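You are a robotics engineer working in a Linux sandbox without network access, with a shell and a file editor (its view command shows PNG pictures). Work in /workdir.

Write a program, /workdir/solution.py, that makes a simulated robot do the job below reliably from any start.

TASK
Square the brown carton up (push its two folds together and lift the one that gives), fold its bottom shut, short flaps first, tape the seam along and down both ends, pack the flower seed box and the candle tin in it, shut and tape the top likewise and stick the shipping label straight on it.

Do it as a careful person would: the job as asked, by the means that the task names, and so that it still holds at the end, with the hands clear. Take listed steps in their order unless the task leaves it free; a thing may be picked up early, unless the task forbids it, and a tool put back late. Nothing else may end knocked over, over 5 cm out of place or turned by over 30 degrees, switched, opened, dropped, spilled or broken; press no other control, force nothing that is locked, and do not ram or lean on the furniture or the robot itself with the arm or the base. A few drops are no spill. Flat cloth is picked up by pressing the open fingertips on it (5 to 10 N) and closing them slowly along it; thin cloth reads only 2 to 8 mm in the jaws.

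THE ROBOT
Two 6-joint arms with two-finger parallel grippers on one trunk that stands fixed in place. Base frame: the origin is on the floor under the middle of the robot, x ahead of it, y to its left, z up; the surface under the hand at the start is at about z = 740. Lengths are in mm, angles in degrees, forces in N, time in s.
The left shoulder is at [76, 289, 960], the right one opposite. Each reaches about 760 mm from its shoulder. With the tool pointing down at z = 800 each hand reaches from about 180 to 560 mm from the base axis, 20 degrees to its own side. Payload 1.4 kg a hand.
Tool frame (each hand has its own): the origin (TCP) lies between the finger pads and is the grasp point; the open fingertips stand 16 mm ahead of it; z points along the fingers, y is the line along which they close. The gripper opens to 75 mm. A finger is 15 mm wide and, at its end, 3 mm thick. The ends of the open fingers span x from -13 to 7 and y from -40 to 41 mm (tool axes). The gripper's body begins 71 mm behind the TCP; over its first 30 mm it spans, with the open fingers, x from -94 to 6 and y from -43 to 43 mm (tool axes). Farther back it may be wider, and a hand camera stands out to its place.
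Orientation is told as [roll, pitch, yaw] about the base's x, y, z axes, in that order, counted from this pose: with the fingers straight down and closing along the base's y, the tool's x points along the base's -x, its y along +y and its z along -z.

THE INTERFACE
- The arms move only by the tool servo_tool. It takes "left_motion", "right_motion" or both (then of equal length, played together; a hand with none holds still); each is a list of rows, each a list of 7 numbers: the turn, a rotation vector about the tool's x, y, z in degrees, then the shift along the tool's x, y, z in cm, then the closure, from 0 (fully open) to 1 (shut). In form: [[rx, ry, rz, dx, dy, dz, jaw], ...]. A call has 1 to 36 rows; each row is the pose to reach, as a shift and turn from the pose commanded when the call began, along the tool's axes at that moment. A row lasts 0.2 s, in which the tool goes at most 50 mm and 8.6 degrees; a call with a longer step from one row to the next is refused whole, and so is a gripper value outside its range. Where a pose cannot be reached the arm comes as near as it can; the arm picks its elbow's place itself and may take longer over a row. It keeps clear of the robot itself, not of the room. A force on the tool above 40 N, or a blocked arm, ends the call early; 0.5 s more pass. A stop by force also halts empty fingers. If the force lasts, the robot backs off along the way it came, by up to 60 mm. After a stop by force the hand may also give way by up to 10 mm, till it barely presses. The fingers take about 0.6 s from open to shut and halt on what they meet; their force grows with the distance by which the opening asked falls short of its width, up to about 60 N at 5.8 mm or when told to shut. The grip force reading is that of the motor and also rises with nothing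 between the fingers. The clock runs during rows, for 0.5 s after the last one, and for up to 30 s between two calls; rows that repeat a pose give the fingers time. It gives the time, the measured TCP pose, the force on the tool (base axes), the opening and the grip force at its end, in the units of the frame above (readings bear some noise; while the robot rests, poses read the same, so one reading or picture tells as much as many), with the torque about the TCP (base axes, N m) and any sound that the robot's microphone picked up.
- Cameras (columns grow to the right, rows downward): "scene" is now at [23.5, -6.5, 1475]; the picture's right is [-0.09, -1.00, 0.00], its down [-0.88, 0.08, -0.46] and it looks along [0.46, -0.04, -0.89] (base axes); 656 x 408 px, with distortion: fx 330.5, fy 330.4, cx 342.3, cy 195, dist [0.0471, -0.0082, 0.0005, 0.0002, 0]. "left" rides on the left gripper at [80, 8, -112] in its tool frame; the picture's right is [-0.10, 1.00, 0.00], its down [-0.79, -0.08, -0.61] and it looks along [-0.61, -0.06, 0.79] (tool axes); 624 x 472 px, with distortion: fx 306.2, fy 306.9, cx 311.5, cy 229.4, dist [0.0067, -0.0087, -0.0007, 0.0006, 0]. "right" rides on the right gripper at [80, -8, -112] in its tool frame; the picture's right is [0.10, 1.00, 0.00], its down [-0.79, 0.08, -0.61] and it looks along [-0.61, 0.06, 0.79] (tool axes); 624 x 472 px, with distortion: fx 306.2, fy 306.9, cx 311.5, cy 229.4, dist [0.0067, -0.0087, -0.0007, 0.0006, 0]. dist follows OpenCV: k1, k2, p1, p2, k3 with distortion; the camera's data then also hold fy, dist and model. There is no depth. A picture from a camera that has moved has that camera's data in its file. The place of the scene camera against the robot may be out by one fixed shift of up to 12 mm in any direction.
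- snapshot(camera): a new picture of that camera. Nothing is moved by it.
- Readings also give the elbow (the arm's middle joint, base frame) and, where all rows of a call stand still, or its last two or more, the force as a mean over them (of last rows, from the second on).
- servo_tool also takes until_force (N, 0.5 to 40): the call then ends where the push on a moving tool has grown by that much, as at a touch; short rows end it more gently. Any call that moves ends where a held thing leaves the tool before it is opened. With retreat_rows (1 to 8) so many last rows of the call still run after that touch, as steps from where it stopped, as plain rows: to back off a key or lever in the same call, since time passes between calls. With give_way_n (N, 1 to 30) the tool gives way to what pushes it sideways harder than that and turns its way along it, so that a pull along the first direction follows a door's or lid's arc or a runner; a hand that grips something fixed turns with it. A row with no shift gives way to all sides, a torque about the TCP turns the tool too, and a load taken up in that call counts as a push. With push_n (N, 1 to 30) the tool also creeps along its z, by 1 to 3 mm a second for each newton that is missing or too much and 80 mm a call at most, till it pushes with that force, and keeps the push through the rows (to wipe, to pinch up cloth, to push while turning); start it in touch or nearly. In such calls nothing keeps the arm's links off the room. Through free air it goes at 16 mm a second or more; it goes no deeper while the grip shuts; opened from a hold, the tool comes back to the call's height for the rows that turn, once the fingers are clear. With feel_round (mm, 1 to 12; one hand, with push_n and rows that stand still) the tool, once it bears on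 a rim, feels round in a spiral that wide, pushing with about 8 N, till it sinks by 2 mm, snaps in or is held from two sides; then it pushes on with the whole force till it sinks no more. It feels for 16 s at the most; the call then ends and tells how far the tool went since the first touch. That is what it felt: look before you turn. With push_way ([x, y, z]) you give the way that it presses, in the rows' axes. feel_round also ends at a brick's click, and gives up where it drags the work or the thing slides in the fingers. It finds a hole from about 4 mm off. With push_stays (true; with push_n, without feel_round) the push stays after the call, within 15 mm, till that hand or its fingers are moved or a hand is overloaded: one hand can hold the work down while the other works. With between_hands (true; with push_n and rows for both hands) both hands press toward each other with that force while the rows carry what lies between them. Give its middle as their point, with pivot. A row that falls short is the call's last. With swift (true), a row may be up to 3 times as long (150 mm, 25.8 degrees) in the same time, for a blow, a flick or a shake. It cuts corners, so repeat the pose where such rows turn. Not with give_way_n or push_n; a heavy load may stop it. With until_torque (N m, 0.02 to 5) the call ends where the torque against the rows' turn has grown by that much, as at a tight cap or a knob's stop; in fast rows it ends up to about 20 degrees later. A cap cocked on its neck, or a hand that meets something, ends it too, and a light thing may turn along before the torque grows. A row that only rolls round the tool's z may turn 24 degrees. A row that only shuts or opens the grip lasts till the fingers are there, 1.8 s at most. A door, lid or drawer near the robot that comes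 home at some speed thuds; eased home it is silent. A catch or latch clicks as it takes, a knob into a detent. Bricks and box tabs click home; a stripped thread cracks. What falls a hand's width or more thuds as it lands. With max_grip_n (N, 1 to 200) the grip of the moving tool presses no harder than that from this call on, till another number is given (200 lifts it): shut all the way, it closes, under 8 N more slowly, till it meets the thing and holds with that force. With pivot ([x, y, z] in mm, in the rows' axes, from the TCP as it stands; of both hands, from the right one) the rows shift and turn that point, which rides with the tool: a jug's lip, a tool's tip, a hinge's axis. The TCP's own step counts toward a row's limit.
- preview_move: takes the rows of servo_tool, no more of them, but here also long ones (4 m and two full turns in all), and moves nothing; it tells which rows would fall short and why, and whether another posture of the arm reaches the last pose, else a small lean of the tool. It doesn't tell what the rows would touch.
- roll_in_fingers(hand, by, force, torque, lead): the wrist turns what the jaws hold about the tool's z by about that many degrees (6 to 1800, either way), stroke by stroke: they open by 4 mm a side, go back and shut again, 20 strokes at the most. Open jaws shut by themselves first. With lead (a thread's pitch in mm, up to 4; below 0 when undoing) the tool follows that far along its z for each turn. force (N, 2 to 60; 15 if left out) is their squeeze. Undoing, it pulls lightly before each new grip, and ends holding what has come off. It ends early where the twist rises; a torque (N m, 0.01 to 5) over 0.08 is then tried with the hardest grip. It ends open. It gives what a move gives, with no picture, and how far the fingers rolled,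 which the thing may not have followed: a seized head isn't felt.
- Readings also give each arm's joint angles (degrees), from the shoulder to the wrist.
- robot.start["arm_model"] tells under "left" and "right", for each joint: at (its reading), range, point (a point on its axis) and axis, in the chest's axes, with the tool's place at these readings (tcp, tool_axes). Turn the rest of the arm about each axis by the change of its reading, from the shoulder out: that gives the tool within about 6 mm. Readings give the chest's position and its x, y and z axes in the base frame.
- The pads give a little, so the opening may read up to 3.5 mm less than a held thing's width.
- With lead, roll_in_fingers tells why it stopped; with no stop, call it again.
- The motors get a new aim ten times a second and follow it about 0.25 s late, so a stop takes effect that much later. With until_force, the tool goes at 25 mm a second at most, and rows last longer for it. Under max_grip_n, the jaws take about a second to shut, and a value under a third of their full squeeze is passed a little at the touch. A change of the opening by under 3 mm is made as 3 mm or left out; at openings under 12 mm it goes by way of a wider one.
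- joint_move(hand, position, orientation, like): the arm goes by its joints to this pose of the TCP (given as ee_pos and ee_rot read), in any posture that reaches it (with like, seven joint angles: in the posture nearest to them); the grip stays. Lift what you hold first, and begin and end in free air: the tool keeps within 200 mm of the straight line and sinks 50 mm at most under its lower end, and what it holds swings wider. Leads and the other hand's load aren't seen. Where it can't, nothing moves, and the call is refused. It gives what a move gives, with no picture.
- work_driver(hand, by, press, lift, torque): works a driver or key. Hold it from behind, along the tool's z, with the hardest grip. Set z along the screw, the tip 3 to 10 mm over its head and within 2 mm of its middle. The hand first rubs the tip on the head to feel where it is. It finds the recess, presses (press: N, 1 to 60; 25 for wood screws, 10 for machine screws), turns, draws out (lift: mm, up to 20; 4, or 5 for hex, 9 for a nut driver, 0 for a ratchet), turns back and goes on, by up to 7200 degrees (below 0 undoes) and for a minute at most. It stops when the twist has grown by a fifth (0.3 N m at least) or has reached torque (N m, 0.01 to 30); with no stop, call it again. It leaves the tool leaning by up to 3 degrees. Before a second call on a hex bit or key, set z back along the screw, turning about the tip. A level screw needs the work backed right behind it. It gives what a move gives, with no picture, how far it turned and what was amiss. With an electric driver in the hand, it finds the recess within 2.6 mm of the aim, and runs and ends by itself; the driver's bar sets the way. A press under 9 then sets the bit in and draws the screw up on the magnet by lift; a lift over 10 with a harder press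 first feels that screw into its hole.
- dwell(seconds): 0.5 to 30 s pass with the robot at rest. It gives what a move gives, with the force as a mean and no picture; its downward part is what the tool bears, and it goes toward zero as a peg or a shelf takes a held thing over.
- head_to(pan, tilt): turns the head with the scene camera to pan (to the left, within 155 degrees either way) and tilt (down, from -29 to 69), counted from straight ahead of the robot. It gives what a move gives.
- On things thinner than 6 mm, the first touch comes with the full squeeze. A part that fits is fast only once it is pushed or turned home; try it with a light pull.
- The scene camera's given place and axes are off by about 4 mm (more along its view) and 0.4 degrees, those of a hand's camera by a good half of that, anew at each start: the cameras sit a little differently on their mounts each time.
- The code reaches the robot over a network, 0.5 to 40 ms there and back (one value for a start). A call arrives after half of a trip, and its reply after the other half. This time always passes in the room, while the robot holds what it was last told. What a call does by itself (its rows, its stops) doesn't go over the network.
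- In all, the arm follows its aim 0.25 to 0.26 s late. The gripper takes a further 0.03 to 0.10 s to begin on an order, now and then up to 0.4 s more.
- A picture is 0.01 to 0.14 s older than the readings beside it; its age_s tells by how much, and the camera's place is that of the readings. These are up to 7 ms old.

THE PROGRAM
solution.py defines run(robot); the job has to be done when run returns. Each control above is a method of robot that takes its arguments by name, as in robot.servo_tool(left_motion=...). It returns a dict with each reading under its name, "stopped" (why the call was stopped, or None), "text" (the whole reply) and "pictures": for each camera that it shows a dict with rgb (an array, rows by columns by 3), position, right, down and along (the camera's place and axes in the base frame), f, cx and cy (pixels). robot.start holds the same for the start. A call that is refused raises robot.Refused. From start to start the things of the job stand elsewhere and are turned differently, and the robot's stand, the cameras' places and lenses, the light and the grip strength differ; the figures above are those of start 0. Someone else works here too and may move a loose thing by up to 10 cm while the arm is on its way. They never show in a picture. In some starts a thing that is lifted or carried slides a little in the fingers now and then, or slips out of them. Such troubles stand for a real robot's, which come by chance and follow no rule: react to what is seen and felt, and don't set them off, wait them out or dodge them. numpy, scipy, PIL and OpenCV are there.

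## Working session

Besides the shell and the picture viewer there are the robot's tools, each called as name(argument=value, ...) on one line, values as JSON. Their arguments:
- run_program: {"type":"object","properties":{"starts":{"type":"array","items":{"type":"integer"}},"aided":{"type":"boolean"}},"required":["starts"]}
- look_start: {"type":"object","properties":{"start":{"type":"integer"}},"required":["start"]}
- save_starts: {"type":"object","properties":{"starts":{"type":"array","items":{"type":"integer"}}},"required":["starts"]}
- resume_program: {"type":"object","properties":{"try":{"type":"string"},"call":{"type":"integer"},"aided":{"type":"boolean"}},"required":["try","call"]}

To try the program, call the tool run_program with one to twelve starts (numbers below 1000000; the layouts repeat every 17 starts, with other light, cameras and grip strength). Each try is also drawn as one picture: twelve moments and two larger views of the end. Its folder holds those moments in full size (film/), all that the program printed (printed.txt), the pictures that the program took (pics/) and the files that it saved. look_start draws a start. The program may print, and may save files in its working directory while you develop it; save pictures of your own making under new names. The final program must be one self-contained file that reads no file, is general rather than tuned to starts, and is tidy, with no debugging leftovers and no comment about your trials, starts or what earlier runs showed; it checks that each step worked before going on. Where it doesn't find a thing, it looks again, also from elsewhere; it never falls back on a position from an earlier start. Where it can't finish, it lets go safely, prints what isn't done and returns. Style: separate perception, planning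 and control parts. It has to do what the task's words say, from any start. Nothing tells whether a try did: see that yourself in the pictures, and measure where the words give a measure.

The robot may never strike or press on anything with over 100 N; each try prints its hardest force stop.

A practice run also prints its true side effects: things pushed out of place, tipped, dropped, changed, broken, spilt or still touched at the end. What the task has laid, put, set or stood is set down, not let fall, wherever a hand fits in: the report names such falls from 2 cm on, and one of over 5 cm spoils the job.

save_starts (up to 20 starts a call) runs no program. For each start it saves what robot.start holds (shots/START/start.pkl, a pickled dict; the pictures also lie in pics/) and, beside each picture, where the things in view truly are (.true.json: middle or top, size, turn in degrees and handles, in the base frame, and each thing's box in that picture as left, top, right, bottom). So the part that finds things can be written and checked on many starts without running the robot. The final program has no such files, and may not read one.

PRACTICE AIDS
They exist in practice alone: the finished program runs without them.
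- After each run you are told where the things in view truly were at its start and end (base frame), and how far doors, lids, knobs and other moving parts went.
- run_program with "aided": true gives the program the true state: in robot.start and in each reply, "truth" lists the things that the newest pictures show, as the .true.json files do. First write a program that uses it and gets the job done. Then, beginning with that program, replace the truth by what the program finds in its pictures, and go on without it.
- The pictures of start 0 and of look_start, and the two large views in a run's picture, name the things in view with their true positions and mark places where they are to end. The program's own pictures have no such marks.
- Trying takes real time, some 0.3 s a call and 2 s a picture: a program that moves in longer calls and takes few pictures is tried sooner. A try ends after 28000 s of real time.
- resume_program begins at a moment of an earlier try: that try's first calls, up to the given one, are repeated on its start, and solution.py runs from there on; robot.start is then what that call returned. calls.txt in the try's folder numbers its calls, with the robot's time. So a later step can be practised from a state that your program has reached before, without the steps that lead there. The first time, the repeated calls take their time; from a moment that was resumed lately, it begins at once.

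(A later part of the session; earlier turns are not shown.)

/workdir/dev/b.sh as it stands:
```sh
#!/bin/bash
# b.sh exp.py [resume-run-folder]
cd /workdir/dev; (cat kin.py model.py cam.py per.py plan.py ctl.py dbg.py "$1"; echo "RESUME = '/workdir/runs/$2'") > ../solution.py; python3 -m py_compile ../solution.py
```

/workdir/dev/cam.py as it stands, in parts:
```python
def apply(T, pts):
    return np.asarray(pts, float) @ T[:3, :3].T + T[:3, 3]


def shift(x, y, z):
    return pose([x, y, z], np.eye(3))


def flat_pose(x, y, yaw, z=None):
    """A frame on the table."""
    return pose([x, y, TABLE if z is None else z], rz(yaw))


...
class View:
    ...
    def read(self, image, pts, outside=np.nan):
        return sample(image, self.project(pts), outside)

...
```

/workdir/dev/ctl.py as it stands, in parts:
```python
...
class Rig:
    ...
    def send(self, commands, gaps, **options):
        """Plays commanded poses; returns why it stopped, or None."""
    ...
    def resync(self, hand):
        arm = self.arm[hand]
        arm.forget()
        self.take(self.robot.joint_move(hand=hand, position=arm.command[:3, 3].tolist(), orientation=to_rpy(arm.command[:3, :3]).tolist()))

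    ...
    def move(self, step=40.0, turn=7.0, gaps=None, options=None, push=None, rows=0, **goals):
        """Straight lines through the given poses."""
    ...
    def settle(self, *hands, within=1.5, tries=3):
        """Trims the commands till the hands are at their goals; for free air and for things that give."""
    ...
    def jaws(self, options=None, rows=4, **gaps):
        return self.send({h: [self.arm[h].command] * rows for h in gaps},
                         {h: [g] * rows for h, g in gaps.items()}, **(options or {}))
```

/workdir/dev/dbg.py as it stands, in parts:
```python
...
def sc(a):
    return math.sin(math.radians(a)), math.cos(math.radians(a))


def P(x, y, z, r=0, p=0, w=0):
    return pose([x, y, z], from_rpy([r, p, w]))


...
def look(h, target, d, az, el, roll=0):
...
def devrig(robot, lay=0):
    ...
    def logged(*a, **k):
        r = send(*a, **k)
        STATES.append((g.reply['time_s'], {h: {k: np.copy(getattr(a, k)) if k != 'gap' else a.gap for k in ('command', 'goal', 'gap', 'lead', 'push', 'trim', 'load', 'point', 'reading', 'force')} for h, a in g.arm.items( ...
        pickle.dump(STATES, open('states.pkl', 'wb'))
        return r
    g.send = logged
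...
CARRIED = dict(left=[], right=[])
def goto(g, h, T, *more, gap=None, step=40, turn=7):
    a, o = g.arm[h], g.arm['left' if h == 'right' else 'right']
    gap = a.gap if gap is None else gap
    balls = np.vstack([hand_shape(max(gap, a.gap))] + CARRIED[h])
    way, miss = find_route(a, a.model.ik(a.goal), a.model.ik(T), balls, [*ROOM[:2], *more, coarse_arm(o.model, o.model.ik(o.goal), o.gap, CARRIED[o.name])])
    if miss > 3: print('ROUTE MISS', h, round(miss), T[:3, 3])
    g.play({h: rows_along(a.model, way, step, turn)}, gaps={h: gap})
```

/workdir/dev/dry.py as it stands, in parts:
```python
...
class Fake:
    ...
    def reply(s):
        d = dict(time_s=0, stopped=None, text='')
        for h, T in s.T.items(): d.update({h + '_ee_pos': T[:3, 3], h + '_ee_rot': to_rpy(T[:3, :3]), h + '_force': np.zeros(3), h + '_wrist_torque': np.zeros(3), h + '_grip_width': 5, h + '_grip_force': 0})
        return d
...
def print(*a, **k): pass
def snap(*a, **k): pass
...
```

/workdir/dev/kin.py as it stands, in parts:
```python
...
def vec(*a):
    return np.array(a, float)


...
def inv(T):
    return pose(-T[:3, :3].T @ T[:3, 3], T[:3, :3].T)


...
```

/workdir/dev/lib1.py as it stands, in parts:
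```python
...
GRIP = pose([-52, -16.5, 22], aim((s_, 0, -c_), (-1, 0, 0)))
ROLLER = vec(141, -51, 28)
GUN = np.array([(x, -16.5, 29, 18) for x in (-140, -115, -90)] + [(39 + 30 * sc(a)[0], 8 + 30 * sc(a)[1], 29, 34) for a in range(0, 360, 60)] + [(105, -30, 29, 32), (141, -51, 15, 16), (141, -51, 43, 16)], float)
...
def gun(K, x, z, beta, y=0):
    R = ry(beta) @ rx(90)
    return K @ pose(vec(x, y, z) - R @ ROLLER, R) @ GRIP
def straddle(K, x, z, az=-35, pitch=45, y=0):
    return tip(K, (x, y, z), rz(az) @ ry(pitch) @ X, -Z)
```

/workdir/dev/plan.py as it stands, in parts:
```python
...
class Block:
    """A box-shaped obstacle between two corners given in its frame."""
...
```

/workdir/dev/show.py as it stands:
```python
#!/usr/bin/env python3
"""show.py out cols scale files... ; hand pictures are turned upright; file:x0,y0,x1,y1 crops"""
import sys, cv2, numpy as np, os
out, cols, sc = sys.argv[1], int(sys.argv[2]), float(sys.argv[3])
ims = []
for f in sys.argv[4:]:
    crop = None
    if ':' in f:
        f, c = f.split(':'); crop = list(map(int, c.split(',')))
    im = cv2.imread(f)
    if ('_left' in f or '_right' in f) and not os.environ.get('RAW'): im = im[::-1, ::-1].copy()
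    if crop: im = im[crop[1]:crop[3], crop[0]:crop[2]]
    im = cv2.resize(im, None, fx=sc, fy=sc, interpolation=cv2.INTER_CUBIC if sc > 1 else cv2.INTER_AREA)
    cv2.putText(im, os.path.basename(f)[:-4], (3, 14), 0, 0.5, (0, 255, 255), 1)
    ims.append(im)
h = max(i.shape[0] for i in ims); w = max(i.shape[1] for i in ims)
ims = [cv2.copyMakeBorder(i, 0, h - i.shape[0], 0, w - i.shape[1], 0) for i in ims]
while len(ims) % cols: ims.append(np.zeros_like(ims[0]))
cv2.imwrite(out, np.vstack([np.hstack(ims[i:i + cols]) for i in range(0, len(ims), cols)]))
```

```bash
cd /workdir/dev; cat >> lib1.py <<'E'
def carton_block(K, top=255): return Block(K, (-115, -80, 0), (115, 80, top))
def take_gun(g, G, *blocks):
    T = G @ GRIP
    goto(g, 'right', shift(0, 0, 80) @ T, *blocks, gap=45); g.settle('right')
    g.move(right=T, step=15); g.settle('right')
    g.jaws(right=0, rows=6, options=dict(max_grip_n=200)); print('gun', g.right.width, g.right.grip)
    g.right.load = np.r_[apply(inv(GRIP), (20, -5, 28)), 4.3]; g.right.point = apply(inv(GRIP), ROLLER)
    g.move(right=shift(0, 0, 110) @ T, step=15)
    CARRIED['right'] = [GUN]
def roller(g, K, tag):
    print(tag, 'roller', apply(inv(K) @ g.right.pose, g.right.point).round(), 'F', g.right.force.round(), 'left', apply(inv(K) @ g.left.pose, (1.5, 0, 15)).round(), g.left.force.round(), end=''); snap(g)
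def hold(g, K, top, x):
    goto(g, 'left', straddle(K, x, top + 70), carton_block(K, top + 50), gap=75); g.settle('left')
    g.move(left=straddle(K, x, top + 2), step=8, push=dict(left=-13 * Z)); roller(g, K, 'held')
E
cat > exp23.py <<'E'
def run(robot):
    g = devrig(robot, 15)
    K = flat_pose(401.5, -125.5, -1); top = 179
    take_gun(g, flat_pose(460, -531, -11), carton_block(K))
    goto(g, 'left', P(300, 150, 1050, 0, -20, -20), carton_block(K))
    goto(g, 'right', gun(K, 150, top + 60, 72), carton_block(K, top + 50), step=25, turn=5); g.settle('right'); roller(g, K, 'ready')
    hold(g, K, top, -20)
    g.move(right=gun(K, 140, top - 50, 78), step=15); g.settle('right'); roller(g, K, 'down'); snap(g, 'left')
    g.move(right=gun(K, 125, top - 50, 78), rows=4, push=dict(right=-4 * X)); roller(g, K, 'on')
    g.move(right=gun(K, 125, top, 78), step=8); roller(g, K, 'up')
    for a in (30, 60, 90):
        s, c = sc(a); g.move(right=gun(K, 113 + 12 * c, top + 12 * s, 78), rows=2, push=dict(right=-4 * vec(c, 0, s)))
    roller(g, K, 'edge')
    g.move(right=gun(K, 40, top + 12, 78), step=10); roller(g, K, 'top'); snap(g, 'left')
E
cat lib1.py exp23.py > /tmp/e.py; ./b.sh /tmp/e.py 043_start15
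```

```text
(no output)
```

resume_program(try="runs/043_start15", call=222, aided=true)

```text
start 15: the program crashed; ended at 221 s after 16 calls; force stops 0; side effects: wo gun is still touched; picture: runs/044_start15/film.png
truly, at the start (base frame, mm): brown carton middle [369.0, -47.0, 742.0], turned -66.0 degrees; flower seed box middle [374.0, 279.0, 760.0], turned -20.0 degrees; brown carton inside top [329.0, -65.0, 818.0], turned -66.0 degrees; candle tin middle [447.0, 159.0, 761.0], turned -176.0 degrees; shipping label middle [537.0, 191.0, 815.0], turned -100.0 degrees; brown carton left bottom flap middle [277.0, -50.0, 748.0], turned to 0.0 degrees (shut 90.0, open 0.0); brown carton front bottom flap middle [288.0, -84.0, 742.0], turned to 0.0 degrees (shut 90.0, open 0.0); brown carton left wall middle [355.0, -15.0, 748.0], turned to 2.0 degrees (shut 90.0, open 0.0); brown carton left top flap middle [432.0, 20.0, 748.0], turned to 0.0 degrees (shut 90.0, open 0.0); brown carton back bottom flap middle [350.0, -220.0, 751.0], turned to 0.0 degrees (shut 90.0, open 0.0); brown carton front top flap middle [450.0, -10.0, 742.0], turned to 0.0 degrees (shut 90.0, open 0.0); brown carton back wall middle [431.0, -183.0, 751.0], turned to 178.0 degrees (shut 90.0, open 0.0); brown carton back top flap middle [512.0, -147.0, 751.0], turned to 0.0 degrees (shut 90.0, open 0.0); spare tape roll middle [385.0, 405.0, 764.0], turned -90.0 degrees; label feeder middle [563.0, 186.0, 777.0], turned -100.0 degrees; spare printer roll middle [605.0, 375.0, 780.0], turned -90.0 degrees
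truly, at the end (base frame, mm): brown carton middle [406.0, -49.0, 866.0], turned 179.0 degrees; flower seed box middle [374.0, 279.0, 760.0], turned -20.0 degrees; brown carton inside top [404.0, -126.0, 911.0], turned 179.0 degrees; candle tin middle [447.0, 159.0, 761.0], turned -176.0 degrees; shipping label middle [537.0, 191.0, 815.0], turned -100.0 degrees; green tape gun middle [463.0, -533.0, 880.0], turned -11.0 degrees; brown carton front bottom flap middle [405.0, -79.0, 940.0], turned to 52.6 degrees (shut 90.0, open 0.0); brown carton right bottom flap middle [327.0, -125.0, 914.0], turned to 88.6 degrees (shut 90.0, open 0.0); brown carton back bottom flap middle [397.0, -173.0, 942.0], turned to 49.3 degrees (shut 90.0, open 0.0); brown carton left bottom flap middle [475.0, -126.0, 914.0], turned to 88.7 degrees (shut 90.0, open 0.0); brown carton right wall middle [289.0, -123.0, 866.0], turned to 87.6 degrees (shut 90.0, open 0.0); spare tape roll middle [465.0, -705.0, 764.0], turned -90.0 degrees; brown carton left wall middle [513.0, -128.0, 866.0], turned to 87.6 degrees (shut 90.0, open 0.0); brown carton back wall middle [397.0, -202.0, 866.0], turned to 92.4 degrees (shut 90.0, open 0.0); brown carton front top flap middle [406.0, -49.0, 778.0], turned to 0.5 degrees (shut 90.0, open 0.0); brown carton right top flap middle [289.0, -123.0, 782.0], turned to -0.0 degrees (shut 90.0, open 0.0)
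truly, parts that move: brown carton left bottom flap turns from 90 (shut) to 0 (open) degrees: 0 at the start, 0 to 145.5 on the way, 88.7 at the end; brown carton front bottom flap turns from 90 (shut) to 0 (open) degrees: 0 at the start, -1.9 to 90.3 on the way, 52.6 at the end; brown carton left wall turns from 90 (shut) to 0 (open) degrees: 2 at the start, 2 to 87.7 on the way, 87.6 at the end; brown carton left top flap turns from 90 (shut) to 0 (open) degrees: 0 at the start, 0 to 0 on the way, 0 at the end; brown carton back bottom flap turns from 90 (shut) to 0 (open) degrees: 0 at the start, -1.5 to 85.5 on the way, 49.3 at the end; brown carton front top flap turns from 90 (shut) to 0 (open) degrees: 0 at the start, -0.7 to 1.7 on the way, 0.5 at the end; brown carton back wall turns from 90 (shut) to 0 (open) degrees: 178 at the start, 92.3 to 178 on the way, 92.4 at the end; brown carton back top flap turns from 90 (shut) to 0 (open) degrees: 0 at the start, 0 to 2.2 on the way, 1.1 at the end
gun 21.8 55.0
Traceback (most recent call last):
  File "solution.py", line 872, in run
    goto(g, 'left', P(300, 150, 1050, 0, -20, -20), carton_block(K))
    ~~~~^^^^^^^^^^^^^^^^^^^^^^^^^^^^^^^^^^^^^^^^^^^^^^^^^^^^^^^^^^^^
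  File "solution.py", line 755, in goto
    way, miss = find_route(a, a.model.ik(a.goal), a.model.ik(T), balls, [*ROOM[:2], *more, coarse_arm(o.model, o.model.ik(o.goal), o.gap, CARRIED[o.name])])
                                                                                           ~~~~~~~~~~^^^^^^^^^^^^^^^^^^^^^^^^^^^^^^^^^^^^^^^^^^^^^^^^^^^^^
  File "solution.py", line 404, in coarse_arm
    return Balls(*arm_shape(model, q, np.array(balls, float)))
                                      ~~~~~~~~^^^^^^^^^^^^^^
ValueError: setting an array element with a sequence. The requested array has an inhomogeneous shape after 1 dimensions. The detected shape was (14,) + inhomogeneous part.
```

```bash
cd /workdir/dev; sed -i "s/CARRIED\['right'\] = \[GUN\]/CARRIED['right'] = list(GUN)/" lib1.py; cat lib1.py exp23.py > /tmp/e.py; ./b.sh /tmp/e.py 043_start15; python3 dry.py ../../tmp/e.py 'devrig = lambda *a: g; roller = lambda *a: show(a[2]); run(None)'
```

```text
ready r -6 q[ 2. 49. 16. 94. 36. 95.] at[ 521. -122. 1170.] l 16 q[33. -4. 93. 72. 94. 12.] at[ 300.  150. 1050.]
held l 21 q[36. -0. 90. 67. 96. 12.] at[ 321.  120. 1046.]
down r 3 q[ 2. 43. 31. 85. 36. 95.] at[ 523. -122. 1157.]
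on r 22 q[ 2. 39. 59. 66. 36. 95.] at[ 531. -122. 1065.]
up r 10 q[ 2. 38. 47. 78. 36. 95.] at[ 520. -122. 1115.]
edge r 9 q[ 2. 38. 47. 79. 36. 95.] at[ 514. -121. 1125.]
top r 12 q[ 2. 32. 54. 76. 36. 96.] at[ 499. -121. 1127.]
```

resume_program(try="runs/043_start15", call=222, aided=true)

```text
start 15: the program ran to its end; ended at 252 s after 67 calls; force stops 0; side effects: wo carton back bottom is still touched; wo carton front bottom is still touched; wo gun is still touched; picture: runs/045_start15/film.png
truly, at the start (base frame, mm): brown carton middle [369.0, -47.0, 742.0], turned -66.0 degrees; flower seed box middle [374.0, 279.0, 760.0], turned -20.0 degrees; brown carton inside top [329.0, -65.0, 818.0], turned -66.0 degrees; candle tin middle [447.0, 159.0, 761.0], turned -176.0 degrees; shipping label middle [537.0, 191.0, 815.0], turned -100.0 degrees; brown carton left bottom flap middle [277.0, -50.0, 748.0], turned to 0.0 degrees (shut 90.0, open 0.0); brown carton front bottom flap middle [288.0, -84.0, 742.0], turned to 0.0 degrees (shut 90.0, open 0.0); brown carton left wall middle [355.0, -15.0, 748.0], turned to 2.0 degrees (shut 90.0, open 0.0); brown carton left top flap middle [432.0, 20.0, 748.0], turned to 0.0 degrees (shut 90.0, open 0.0); brown carton back bottom flap middle [350.0, -220.0, 751.0], turned to 0.0 degrees (shut 90.0, open 0.0); brown carton front top flap middle [450.0, -10.0, 742.0], turned to 0.0 degrees (shut 90.0, open 0.0); brown carton back wall middle [431.0, -183.0, 751.0], turned to 178.0 degrees (shut 90.0, open 0.0); brown carton back top flap middle [512.0, -147.0, 751.0], turned to 0.0 degrees (shut 90.0, open 0.0); spare tape roll middle [385.0, 405.0, 764.0], turned -90.0 degrees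; label feeder middle [563.0, 186.0, 777.0], turned -100.0 degrees; spare printer roll middle [605.0, 375.0, 780.0], turned -90.0 degrees
truly, at the end (base frame, mm): brown carton middle [406.0, -50.0, 866.0], turned 179.0 degrees; flower seed box middle [374.0, 279.0, 760.0], turned -20.0 degrees; brown carton inside top [404.0, -127.0, 911.0], turned 179.0 degrees; candle tin middle [447.0, 159.0, 761.0], turned -176.0 degrees; shipping label middle [537.0, 191.0, 815.0], turned -100.0 degrees; brown carton right bottom flap middle [328.0, -127.0, 913.0], turned to 90.1 degrees (shut 90.0, open 0.0); brown carton back bottom flap middle [397.0, -166.0, 917.0], turned to 90.3 degrees (shut 90.0, open 0.0); brown carton front bottom flap middle [405.0, -88.0, 917.0], turned to 90.3 degrees (shut 90.0, open 0.0); green tape gun middle [492.0, -217.0, 1102.0], turned -25.0 degrees; brown carton right wall middle [289.0, -125.0, 866.0], turned to 87.6 degrees (shut 90.0, open 0.0); brown carton back wall middle [397.0, -204.0, 866.0], turned to 92.4 degrees (shut 90.0, open 0.0); brown carton left bottom flap middle [475.0, -127.0, 913.0], turned to 90.0 degrees (shut 90.0, open 0.0); brown carton left wall middle [513.0, -129.0, 866.0], turned to 87.6 degrees (shut 90.0, open 0.0); brown carton right top flap middle [289.0, -125.0, 782.0], turned to -0.0 degrees (shut 90.0, open 0.0); brown carton front top flap middle [406.0, -50.0, 778.0], turned to -0.5 degrees (shut 90.0, open 0.0); leaflet middle [709.0, -204.0, 873.0], turned -88.0 degrees
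truly, parts that move: brown carton left bottom flap turns from 90 (shut) to 0 (open) degrees: 0 at the start, 0 to 90 on the way, 90 at the end; brown carton front bottom flap turns from 90 (shut) to 0 (open) degrees: 0 at the start, 0 to 90.3 on the way, 90.3 at the end; brown carton left wall turns from 90 (shut) to 0 (open) degrees: 2 at the start, 2 to 87.6 on the way, 87.6 at the end; brown carton left top flap turns from 90 (shut) to 0 (open) degrees: 0 at the start, 0 to 0 on the way, 0 at the end; brown carton back bottom flap turns from 90 (shut) to 0 (open) degrees: 0 at the start, 0 to 90.3 on the way, 90.3 at the end; brown carton front top flap turns from 90 (shut) to 0 (open) degrees: 0 at the start, -0.5 to 0.5 on the way, -0.5 at the end; brown carton back wall turns from 90 (shut) to 0 (open) degrees: 178 at the start, 92.4 to 178 on the way, 92.4 at the end; brown carton back top flap turns from 90 (shut) to 0 (open) degrees: 0 at the start, 0 to 2.2 on the way, 2.1 at the end
gun 21.8 54.9
UNREACHABLE right [ 4.2 47.8 15.7 94.2 39.8 95.1]
SHORT right hand would fall short: row 21, 22, 23, 24, 25, 26, 27, 28 (row 21: the arm can't take that pose from this posture; short by 8.0 mm and 2.0 degrees; no clear posture reaches the last pose from he
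UNREACHABLE right [ 4.2 47.8 15.7 94.2 39.8 95.1]
UNREACHABLE right [ 4.2 47.8 15.7 94.2 39.8 95.1]
UNREACHABLE right [ 4.2 47.8 15.7 94.2 39.8 95.1]
ready roller [ 265. -120.  308.] F [-0. -0. -4.] left [-102.  273.  295.] [-0. -1. -1.]  [] BB=49 FB=53 LB=89 Lw=88 RB=89 carton [406, -49, 866] y179 t90;
held roller [ 264. -119.  291.] F [ 2. -0. -3.] left [-28.  -4. 178.] [-2.  2. 16.]  [] BB=90 BT=2 FB=90 LB=90 Lw=88 RB=90 carton [406, -50, 866] y179 t90;
SHORT right hand would fall short: row 6, 7, 8 (row 6: the arm can't take that pose from this posture; short by 8.0 mm and 1.0 degrees; no clear posture reaches the last pose from here; it does with the too
down roller [ 253. -132.  236.] F [ 2. -0. -3.] left [-28.  -4. 178.] [-2.  1. 16.]  [] BB=90 BT=2 FB=90 LB=90 Lw=88 RB=90 carton [406, -50, 866] y179 t90;
on roller [ 197. -122.  199.] F [-1.  0. -4.] left [-28.  -4. 178.] [-2.  2. 16.]  [] BB=90 BT=2 FB=90 LB=90 Lw=88 RB=90 carton [406, -50, 866] y179 t90;
up roller [ 179. -108.  239.] F [ 0. -1. -5.] left [-28.  -4. 178.] [-2.  1. 16.]  [] BB=90 BT=2 FB=90 LB=90 Lw=88 RB=90 carton [406, -50, 866] y179 t90;
edge roller [ 202. -129.  256.] F [-0. -1. -4.] left [-28.  -4. 178.] [-2.  0. 16.]  [] BB=90 BT=2 FB=90 LB=90 Lw=88 RB=90 carton [406, -50, 866] y179 t90;
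top roller [ 136. -127.  220.] F [ 2. -0. -3.] left [-28.  -4. 178.] [-1.  1. 15.]  [] BB=90 BT=2 FB=90 LB=90 Lw=88 RB=90 carton [406, -50, 866] y179 t90;
```

```bash
cd /workdir/dev; sed -i 's/gun(K, 150, top + 60, 72)/gun(K, 150, top + 10, 62)/; s/, 78)/, 76)/g' exp23.py; cat lib1.py exp23.py > /tmp/e.py; ./b.sh /tmp/e.py 043_start15; python3 dry.py ../../tmp/e.py 'devrig = lambda *a: g; roller = lambda *a: show(a[2]); run(None)'
```

```text
ready r 23 q[ 3. 20. 79. 49. 37. 95.] at[ 491. -121. 1116.] l 16 q[33. -4. 93. 72. 94. 12.] at[ 300.  150. 1050.]
held l 21 q[36. -0. 90. 67. 96. 12.] at[ 321.  120. 1046.]
down r 23 q[ 2. 26. 73. 54. 36. 95.] at[ 506. -121. 1095.]
on r 23 q[ 2. 32. 69. 60. 36. 95.] at[ 513. -121. 1065.]
up r 15 q[ 2. 34. 55. 73. 36. 95.] at[ 513. -121. 1115.]
edge r 14 q[ 2. 33. 54. 74. 36. 95.] at[ 507. -121. 1125.]
top r 16 q[ 2. 29. 60. 72. 36. 96.] at[ 492. -121. 1127.]
```

resume_program(try="runs/043_start15", call=222, aided=true)

```text
start 15: the program ran to its end; ended at 248 s after 61 calls; force stops 0; side effects: wo carton back bottom is still touched; wo carton front bottom is still touched; wo gun is still touched; picture: runs/046_start15/film.png
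truly, at the start (base frame, mm): brown carton middle [369.0, -47.0, 742.0], turned -66.0 degrees; flower seed box middle [374.0, 279.0, 760.0], turned -20.0 degrees; brown carton inside top [329.0, -65.0, 818.0], turned -66.0 degrees; candle tin middle [447.0, 159.0, 761.0], turned -176.0 degrees; shipping label middle [537.0, 191.0, 815.0], turned -100.0 degrees; brown carton left bottom flap middle [277.0, -50.0, 748.0], turned to 0.0 degrees (shut 90.0, open 0.0); brown carton front bottom flap middle [288.0, -84.0, 742.0], turned to 0.0 degrees (shut 90.0, open 0.0); brown carton left wall middle [355.0, -15.0, 748.0], turned to 2.0 degrees (shut 90.0, open 0.0); brown carton left top flap middle [432.0, 20.0, 748.0], turned to 0.0 degrees (shut 90.0, open 0.0); brown carton back bottom flap middle [350.0, -220.0, 751.0], turned to 0.0 degrees (shut 90.0, open 0.0); brown carton front top flap middle [450.0, -10.0, 742.0], turned to 0.0 degrees (shut 90.0, open 0.0); brown carton back wall middle [431.0, -183.0, 751.0], turned to 178.0 degrees (shut 90.0, open 0.0); brown carton back top flap middle [512.0, -147.0, 751.0], turned to 0.0 degrees (shut 90.0, open 0.0); spare tape roll middle [385.0, 405.0, 764.0], turned -90.0 degrees; label feeder middle [563.0, 186.0, 777.0], turned -100.0 degrees; spare printer roll middle [605.0, 375.0, 780.0], turned -90.0 degrees
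truly, at the end (base frame, mm): brown carton middle [406.0, -48.0, 866.0], turned 179.0 degrees; flower seed box middle [374.0, 279.0, 760.0], turned -20.0 degrees; brown carton inside top [405.0, -125.0, 911.0], turned 179.0 degrees; candle tin middle [447.0, 159.0, 761.0], turned -176.0 degrees; shipping label middle [537.0, 191.0, 815.0], turned -100.0 degrees; brown carton right bottom flap middle [328.0, -125.0, 913.0], turned to 90.1 degrees (shut 90.0, open 0.0); brown carton back bottom flap middle [397.0, -163.0, 917.0], turned to 90.3 degrees (shut 90.0, open 0.0); brown carton front bottom flap middle [405.0, -86.0, 917.0], turned to 90.3 degrees (shut 90.0, open 0.0); green tape gun middle [453.0, -123.0, 1080.0], turned -3.0 degrees; brown carton right wall middle [290.0, -123.0, 866.0], turned to 87.5 degrees (shut 90.0, open 0.0); brown carton back wall middle [397.0, -202.0, 866.0], turned to 92.5 degrees (shut 90.0, open 0.0); brown carton left bottom flap middle [475.0, -125.0, 913.0], turned to 90.0 degrees (shut 90.0, open 0.0); brown carton left wall middle [513.0, -127.0, 866.0], turned to 87.5 degrees (shut 90.0, open 0.0); brown carton right top flap middle [290.0, -122.0, 782.0], turned to -0.0 degrees (shut 90.0, open 0.0); brown carton front top flap middle [406.0, -49.0, 778.0], turned to 1.0 degrees (shut 90.0, open 0.0); leaflet middle [709.0, -204.0, 873.0], turned -88.0 degrees
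truly, parts that move: brown carton left bottom flap turns from 90 (shut) to 0 (open) degrees: 0 at the start, 0 to 90 on the way, 90 at the end; brown carton front bottom flap turns from 90 (shut) to 0 (open) degrees: 0 at the start, 0 to 90.3 on the way, 90.3 at the end; brown carton left wall turns from 90 (shut) to 0 (open) degrees: 2 at the start, 2 to 87.6 on the way, 87.5 at the end; brown carton left top flap turns from 90 (shut) to 0 (open) degrees: 0 at the start, 0 to 0 on the way, 0 at the end; brown carton back bottom flap turns from 90 (shut) to 0 (open) degrees: 0 at the start, 0 to 90.3 on the way, 90.3 at the end; brown carton front top flap turns from 90 (shut) to 0 (open) degrees: 0 at the start, 0 to 1.1 on the way, 1 at the end; brown carton back wall turns from 90 (shut) to 0 (open) degrees: 178 at the start, 92.4 to 178 on the way, 92.5 at the end; brown carton back top flap turns from 90 (shut) to 0 (open) degrees: 0 at the start, 0 to 1.1 on the way, 1 at the end
gun 21.8 55.0
ready roller [148.   0. 189.] F [-0. -0. -5.] left [-103.  271.  295.] [-1. -1.  1.]  [] BB=49 FB=53 LB=89 Lw=88 RB=89 carton [406, -49, 866] y179 t90;
held roller [148.   0. 189.] F [-0.  0. -4.] left [-28.   3. 178.] [-2.  1. 16.]  [] BB=90 FB=90 LB=90 Lw=88 RB=90 carton [406, -48, 866] y179 t90;
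down roller [142.  -0. 130.] F [ 0.  1. -4.] left [-28.   3. 178.] [-3.  0. 15.]  [] BB=90 FB=90 LB=90 Lw=88 RB=90 carton [406, -48, 866] y179 t90;
on roller [130.   5. 127.] F [ 8. -1. -3.] left [-28.   3. 178.] [-3.  1. 16.]  [] BB=90 FB=90 LB=90 Lw=88 RB=90 carton [406, -48, 866] y179 t90;
up roller [106.   9. 188.] F [ 2. -0. -1.] left [-28.   3. 178.] [-2.  0. 14.]  [] BB=90 FB=90 LB=90 Lw=88 RB=90 carton [406, -48, 866] y179 t90;
edge roller [103.   5. 187.] F [2. 0. 2.] left [-28.   3. 178.] [-3. -0. 16.]  [] BB=90 FB=90 LB=90 Lw=88 RB=90 carton [406, -48, 866] y179 t90;
top roller [ 44.  -3. 188.] F [ 3. -1. -0.] left [-28.   3. 178.] [-3.  1. 16.]  [] BB=90 FB=90 LB=90 Lw=88 RB=90 carton [406, -48, 866] y179 t90;
```

```bash
cd /workdir/runs/046_start15/pics; ls | grep png | tail -12; python3 ../../../dev/show.py /tmp/a.png 3 1.5 $(ls *scene.png | tail -4 | sed 's/$/:200,20,480,300/') $(ls *left.png | tail -2 | sed 's/$/:170,100,450,380/')
```

```text
253_scene.png
282_scene.png
291_scene.png
298_scene.png
299_left.png
302_scene.png
305_scene.png
312_scene.png
315_scene.png
316_left.png
```

View /tmp/a.png

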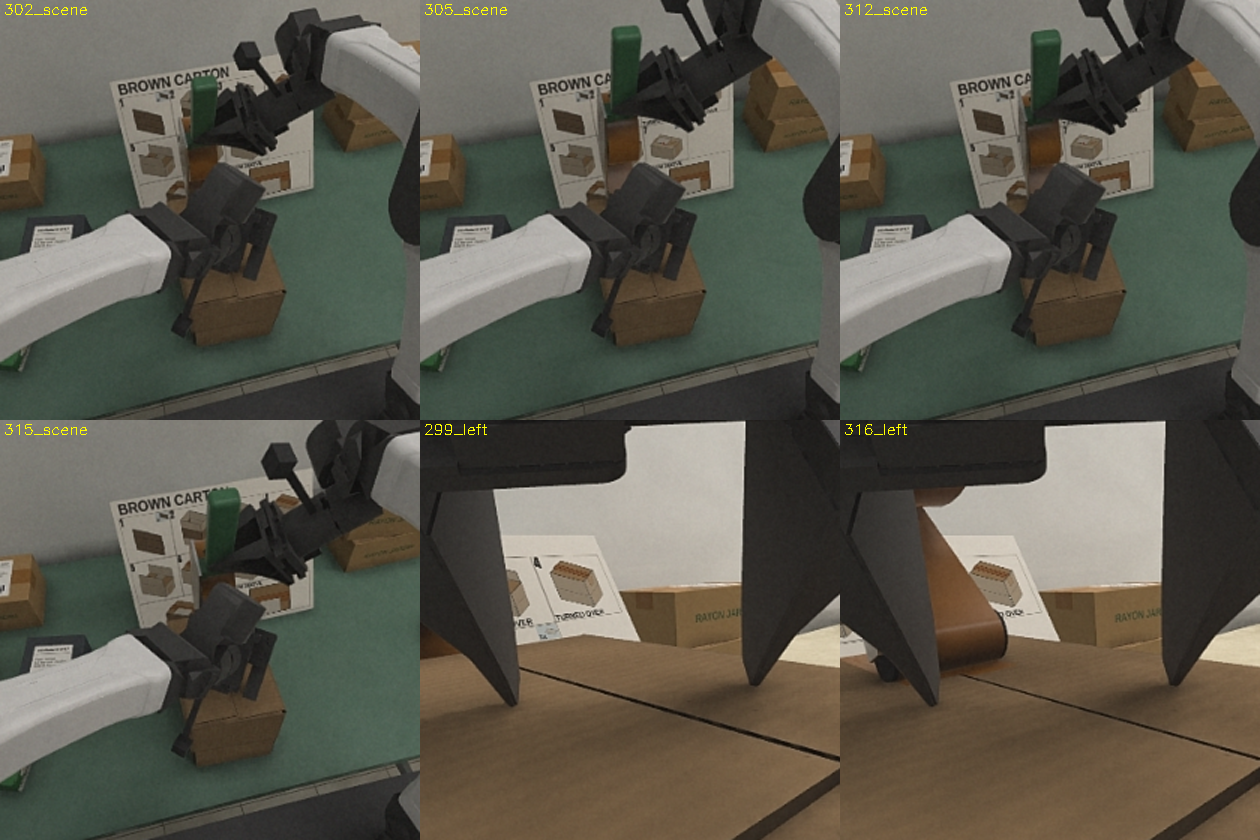

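```bash
cd /workdir/dev; tail -1 ../runs/046_start15/calls.txt; cat > exp24.py <<'E'
def run(robot):
    g = devrig(robot, 15); CARRIED['right'] = list(GUN)
    K = flat_pose(401.5, -124.5, -1); top = 179
    g.move(left=straddle(K, -30, top + 8), rows=4, push=dict(left=0 * Z)); roller(g, K, 'eased')
    g.move(left=straddle(K, -50, top + 60), step=10); roller(g, K, 'off')
    goto(g, 'left', look('left', apply(K, (80, 0, top)), 230, 100, 40), carton_block(K, top + 30)); snap(g, 'left')
    g.move(right=gun(K, -30, top + 12, 60), step=10); roller(g, K, 'top'); snap(g, 'left')
    g.move(right=gun(K, -113, top + 12, 52), step=10); roller(g, K, 'top'); snap(g, 'left')
E
cat lib1.py exp24.py > /tmp/e.py; ./b.sh /tmp/e.py 046_start15; python3 dry.py ../../tmp/e.py 'K = flat_pose(401.5, -124.5, -1); g.right.goal=gun(K,40,191,76); g.left.goal=straddle(K,-30,180); devrig = lambda *a: g; roller = lambda *a: show(a[2]); run(None)'
```

```text
283 248.2 s snapshot
eased l 67 q[ 58.  27.  89.  21. 105.  16.] at[ 364. -118.  939.]
off l 56 q[ 60.  23.  83.  32. 107.  17.] at[ 344. -118.  991.]
top l 7 q[ 33.  36.  15.  81.  90. -24.] at[ 471.   58. 1187.] r 18 q[  6. -23. 122.  44.  39. 100.] at[ 305. -117. 1115.]
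top r 11 q[ 14. -54. 139.  45.  46. 107.] at[ 197. -115. 1104.]
```

resume_program(try="runs/046_start15", call=283, aided=true)

```text
start 15: the program ran to its end; ended at 263 s after 17 calls; force stops 0; side effects: wo gun is still touched; picture: runs/047_start15/film.png
truly, at the start (base frame, mm): brown carton middle [369.0, -47.0, 742.0], turned -66.0 degrees; flower seed box middle [374.0, 279.0, 760.0], turned -20.0 degrees; brown carton inside top [329.0, -65.0, 818.0], turned -66.0 degrees; candle tin middle [447.0, 159.0, 761.0], turned -176.0 degrees; shipping label middle [537.0, 191.0, 815.0], turned -100.0 degrees; brown carton left bottom flap middle [277.0, -50.0, 748.0], turned to 0.0 degrees (shut 90.0, open 0.0); brown carton front bottom flap middle [288.0, -84.0, 742.0], turned to 0.0 degrees (shut 90.0, open 0.0); brown carton left wall middle [355.0, -15.0, 748.0], turned to 2.0 degrees (shut 90.0, open 0.0); brown carton left top flap middle [432.0, 20.0, 748.0], turned to 0.0 degrees (shut 90.0, open 0.0); brown carton back bottom flap middle [350.0, -220.0, 751.0], turned to 0.0 degrees (shut 90.0, open 0.0); brown carton front top flap middle [450.0, -10.0, 742.0], turned to 0.0 degrees (shut 90.0, open 0.0); brown carton back wall middle [431.0, -183.0, 751.0], turned to 178.0 degrees (shut 90.0, open 0.0); brown carton back top flap middle [512.0, -147.0, 751.0], turned to 0.0 degrees (shut 90.0, open 0.0); spare tape roll middle [385.0, 405.0, 764.0], turned -90.0 degrees; label feeder middle [563.0, 186.0, 777.0], turned -100.0 degrees; spare printer roll middle [605.0, 375.0, 780.0], turned -90.0 degrees
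truly, at the end (base frame, mm): brown carton middle [406.0, -48.0, 866.0], turned 179.0 degrees; flower seed box middle [374.0, 279.0, 760.0], turned -20.0 degrees; brown carton inside top [405.0, -125.0, 911.0], turned 179.0 degrees; candle tin middle [447.0, 159.0, 761.0], turned -176.0 degrees; shipping label middle [537.0, 191.0, 815.0], turned -100.0 degrees; green tape gun middle [232.0, -127.0, 1050.0], turned -5.0 degrees; brown carton front bottom flap middle [405.0, -86.0, 917.0], turned to 90.3 degrees (shut 90.0, open 0.0); brown carton right bottom flap middle [328.0, -125.0, 913.0], turned to 90.1 degrees (shut 90.0, open 0.0); brown carton back bottom flap middle [397.0, -163.0, 917.0], turned to 90.3 degrees (shut 90.0, open 0.0); brown carton front top flap middle [406.0, -49.0, 778.0], turned to 1.1 degrees (shut 90.0, open 0.0); brown carton left wall middle [513.0, -127.0, 866.0], turned to 87.5 degrees (shut 90.0, open 0.0); brown carton right wall middle [289.0, -123.0, 866.0], turned to 87.5 degrees (shut 90.0, open 0.0); brown carton left top flap middle [513.0, -127.0, 782.0], turned to 0.0 degrees (shut 90.0, open 0.0); brown carton right top flap middle [290.0, -122.0, 782.0], turned to -0.0 degrees (shut 90.0, open 0.0); label feeder middle [563.0, 186.0, 777.0], turned -100.0 degrees; leaflet middle [709.0, -204.0, 873.0], turned -88.0 degrees
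truly, parts that move: brown carton left bottom flap turns from 90 (shut) to 0 (open) degrees: 0 at the start, 0 to 90 on the way, 90 at the end; brown carton front bottom flap turns from 90 (shut) to 0 (open) degrees: 0 at the start, 0 to 90.3 on the way, 90.3 at the end; brown carton left wall turns from 90 (shut) to 0 (open) degrees: 2 at the start, 2 to 87.6 on the way, 87.5 at the end; brown carton left top flap turns from 90 (shut) to 0 (open) degrees: 0 at the start, 0 to 0 on the way, 0 at the end; brown carton back bottom flap turns from 90 (shut) to 0 (open) degrees: 0 at the start, 0 to 90.3 on the way, 90.3 at the end; brown carton front top flap turns from 90 (shut) to 0 (open) degrees: 0 at the start, 0 to 1.1 on the way, 1.1 at the end; brown carton back wall turns from 90 (shut) to 0 (open) degrees: 178 at the start, 92.4 to 178 on the way, 92.5 at the end; brown carton back top flap turns from 90 (shut) to 0 (open) degrees: 0 at the start, 0 to 1.1 on the way, 0.9 at the end
eased roller [ 44.  -3. 188.] F [ 2.  0. -1.] left [-28.   2. 184.] [ 0. -2. -0.]  [] BB=90 FB=90 LB=90 Lw=88 RB=90 carton [406, -48, 866] y179 t90;
off roller [ 44.  -3. 188.] F [ 2. -0.  1.] left [-48.   1. 235.] [-0.  1. -0.]  [] BB=90 FB=90 LB=90 Lw=88 RB=90 carton [406, -48, 866] y179 t90;
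top roller [-25.  -7. 189.] F [ 1. -1. -0.] left [  8. 121. 182.] [0. 0. 0.]  [] BB=90 FB=90 LB=90 Lw=88 RB=90 carton [406, -48, 866] y179 t90;
top roller [-130.  -12.  164.] F [ 0.  0. -3.] left [  9. 119. 182.] [-0.  1.  0.]  [] BB=90 FB=90 LB=90 Lw=88 RB=90 carton [406, -48, 866] y179 t90;
```

```bash
cd /workdir/runs/047_start15/pics; python3 ../../../dev/show.py /tmp/a.png 2 1 $(ls *left.png | tail -3) $(ls *scene.png | tail -1)
```

```text
(no output)
```

View /tmp/a.png

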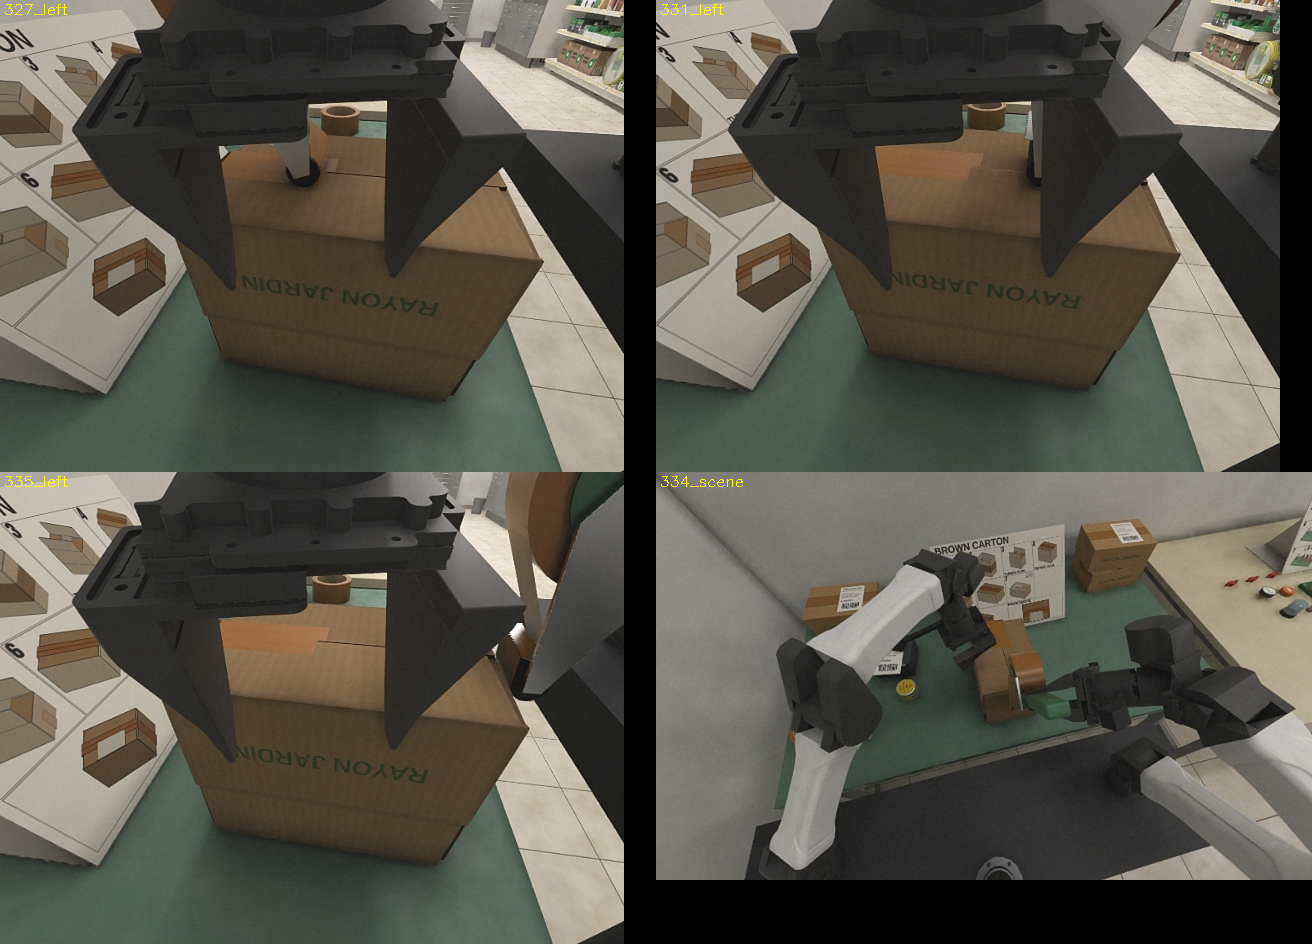

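```bash
cd /workdir/runs/047_start15/pics; python3 ../../../dev/show.py /tmp/a.png 3 2.6 327_left.png:220,80,390,230 331_left.png:220,80,390,230 335_left.png:454,80,624,230 ../../046_start15/pics/316_left.png:170,130,340,280 334_scene.png:280,120,450,270 335_left.png:454,0,624,150; cat 335_left.json | head -c 600
```

```text
{"position": [391.4, 87.7, 1034.1], "right": [0.9863, 0.1639, 0.0195], "down": [0.0933, -0.6513, 0.753], "along": [0.1362, -0.7409, -0.6577], "f": 306.2, "cx": 311.5, "cy": 229.4, "fy": 306.9, "dist": [0.0067, -0.0087, -0.0007, 0.0006, 0], "model": "radial", "age_s": 0.048}
```

View /tmp/a.png

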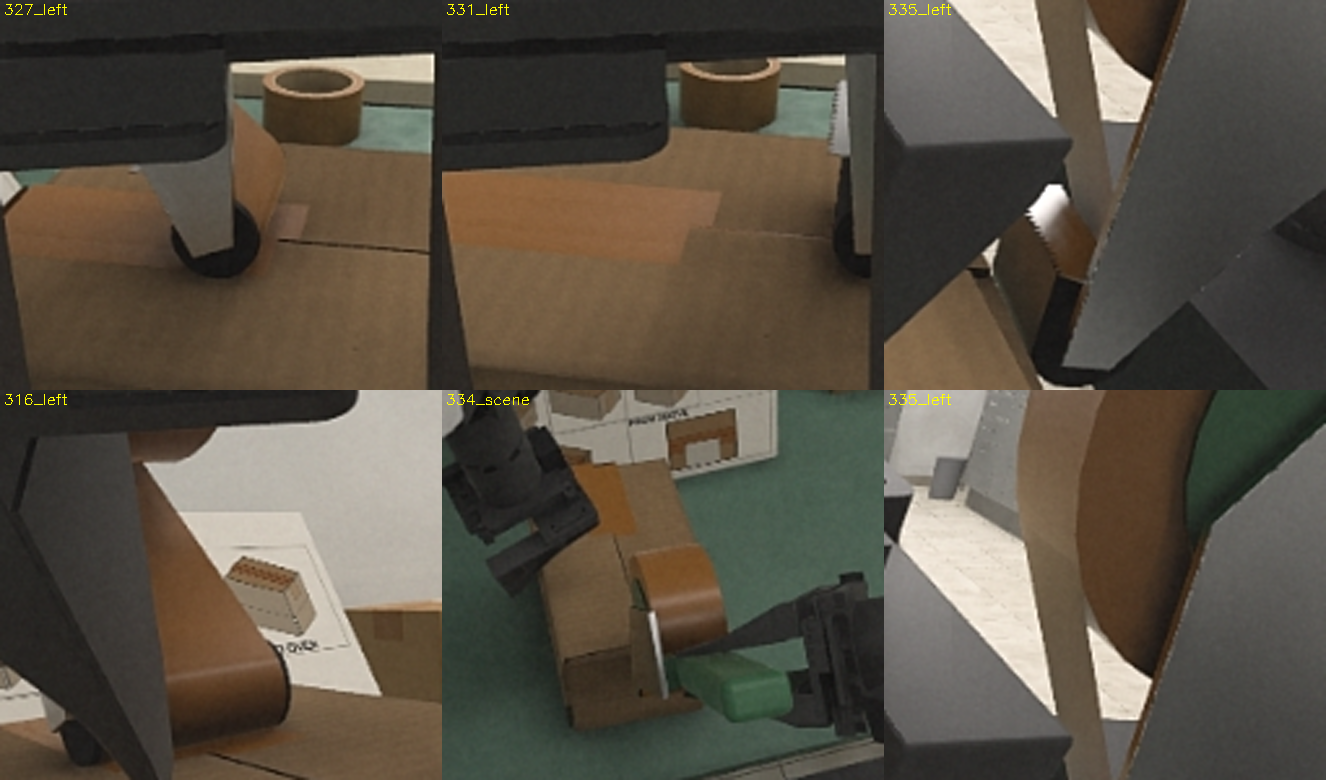

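```bash
cd /workdir/dev; tail -1 ../runs/023_start15/calls.txt; python3 - <<'E'
s=open('dbg.py').read()
s=s.replace("        r = send(*a, **k)\n","""        r = send(*a, **k)
        for key, v in g.reply.items():
            if not key.startswith(('left_', 'right_', 'chest', 'head', 'time', 'text', 'truth', 'pictures', 'stopped')): print('   <', key, v, '>')
""")
open('dbg.py','w').write(s)
E
cat > exp24.py <<'E'
def run(robot):
    g = devrig(robot, 15); CARRIED['right'] = list(GUN)
    g.right.load = np.r_[apply(inv(GRIP), (20, -5, 28)), 4.3]; g.right.point = apply(inv(GRIP), ROLLER)
    g.resync('left'); g.resync('right')
    K = flat_pose(420, -130, 0); top = 11
    goto(g, 'left', look('left', apply(K, (30, 0, top - 25)), 300, 100, 30), gap=75)
    g.move(right=gun(K, 70, top + 40, 45), step=20); g.settle('right'); snap(g, 'left')
    g.move(right=gun(K, 70, top + 12, 45), step=8, push=dict(right=-4 * Z)); roller(g, K, 'on'); print(g.reply['text'][-300:]); snap(g, 'left')
    for x, b in ((40, 45), (30, 55), (20, 62), (10, 69), (0, 76), (-10, 83), (-20, 90)):
        g.move(right=gun(K, x, top + 12, b), step=8); roller(g, K, str(b)); snap(g, 'left')
E
cat lib1.py exp24.py > /tmp/e.py; ./b.sh /tmp/e.py 023_start15; python3 dry.py ../../tmp/e.py 'g.right.goal=gun(I4,500,900,55,-200); devrig = lambda *a: g; roller = lambda *a: show(a[2]); run(None)'
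```

```text
20 22.8 s snapshot
on l 19 q[20. 13. 97. 69. 89. 14.] at[333. 187. 949.] r 17 q[ -1.   4. 105.  71.  85.   3.] at[ 306. -286.  959.]
45 r 22 q[  3.   6. 153. -27.  37.  94.] at[ 348. -124.  924.]
55 r 24 q[  3.   6. 142.  -6.  37.  94.] at[ 368. -124.  941.]
62 r 24 q[  3.   8. 134.   6.  36.  94.] at[ 380. -124.  950.]
69 r 24 q[  3.  10. 130.  12.  36.  94.] at[ 386. -124.  953.]
76 r 24 q[  3.  14. 122.  23.  36.  94.] at[ 400. -124.  957.]
83 r 24 q[  2.  19. 114.  34.  36.  94.] at[ 414. -124.  959.]
90 r 24 q[  2.  24. 105.  44.  35.  94.] at[ 428. -124.  957.]
```

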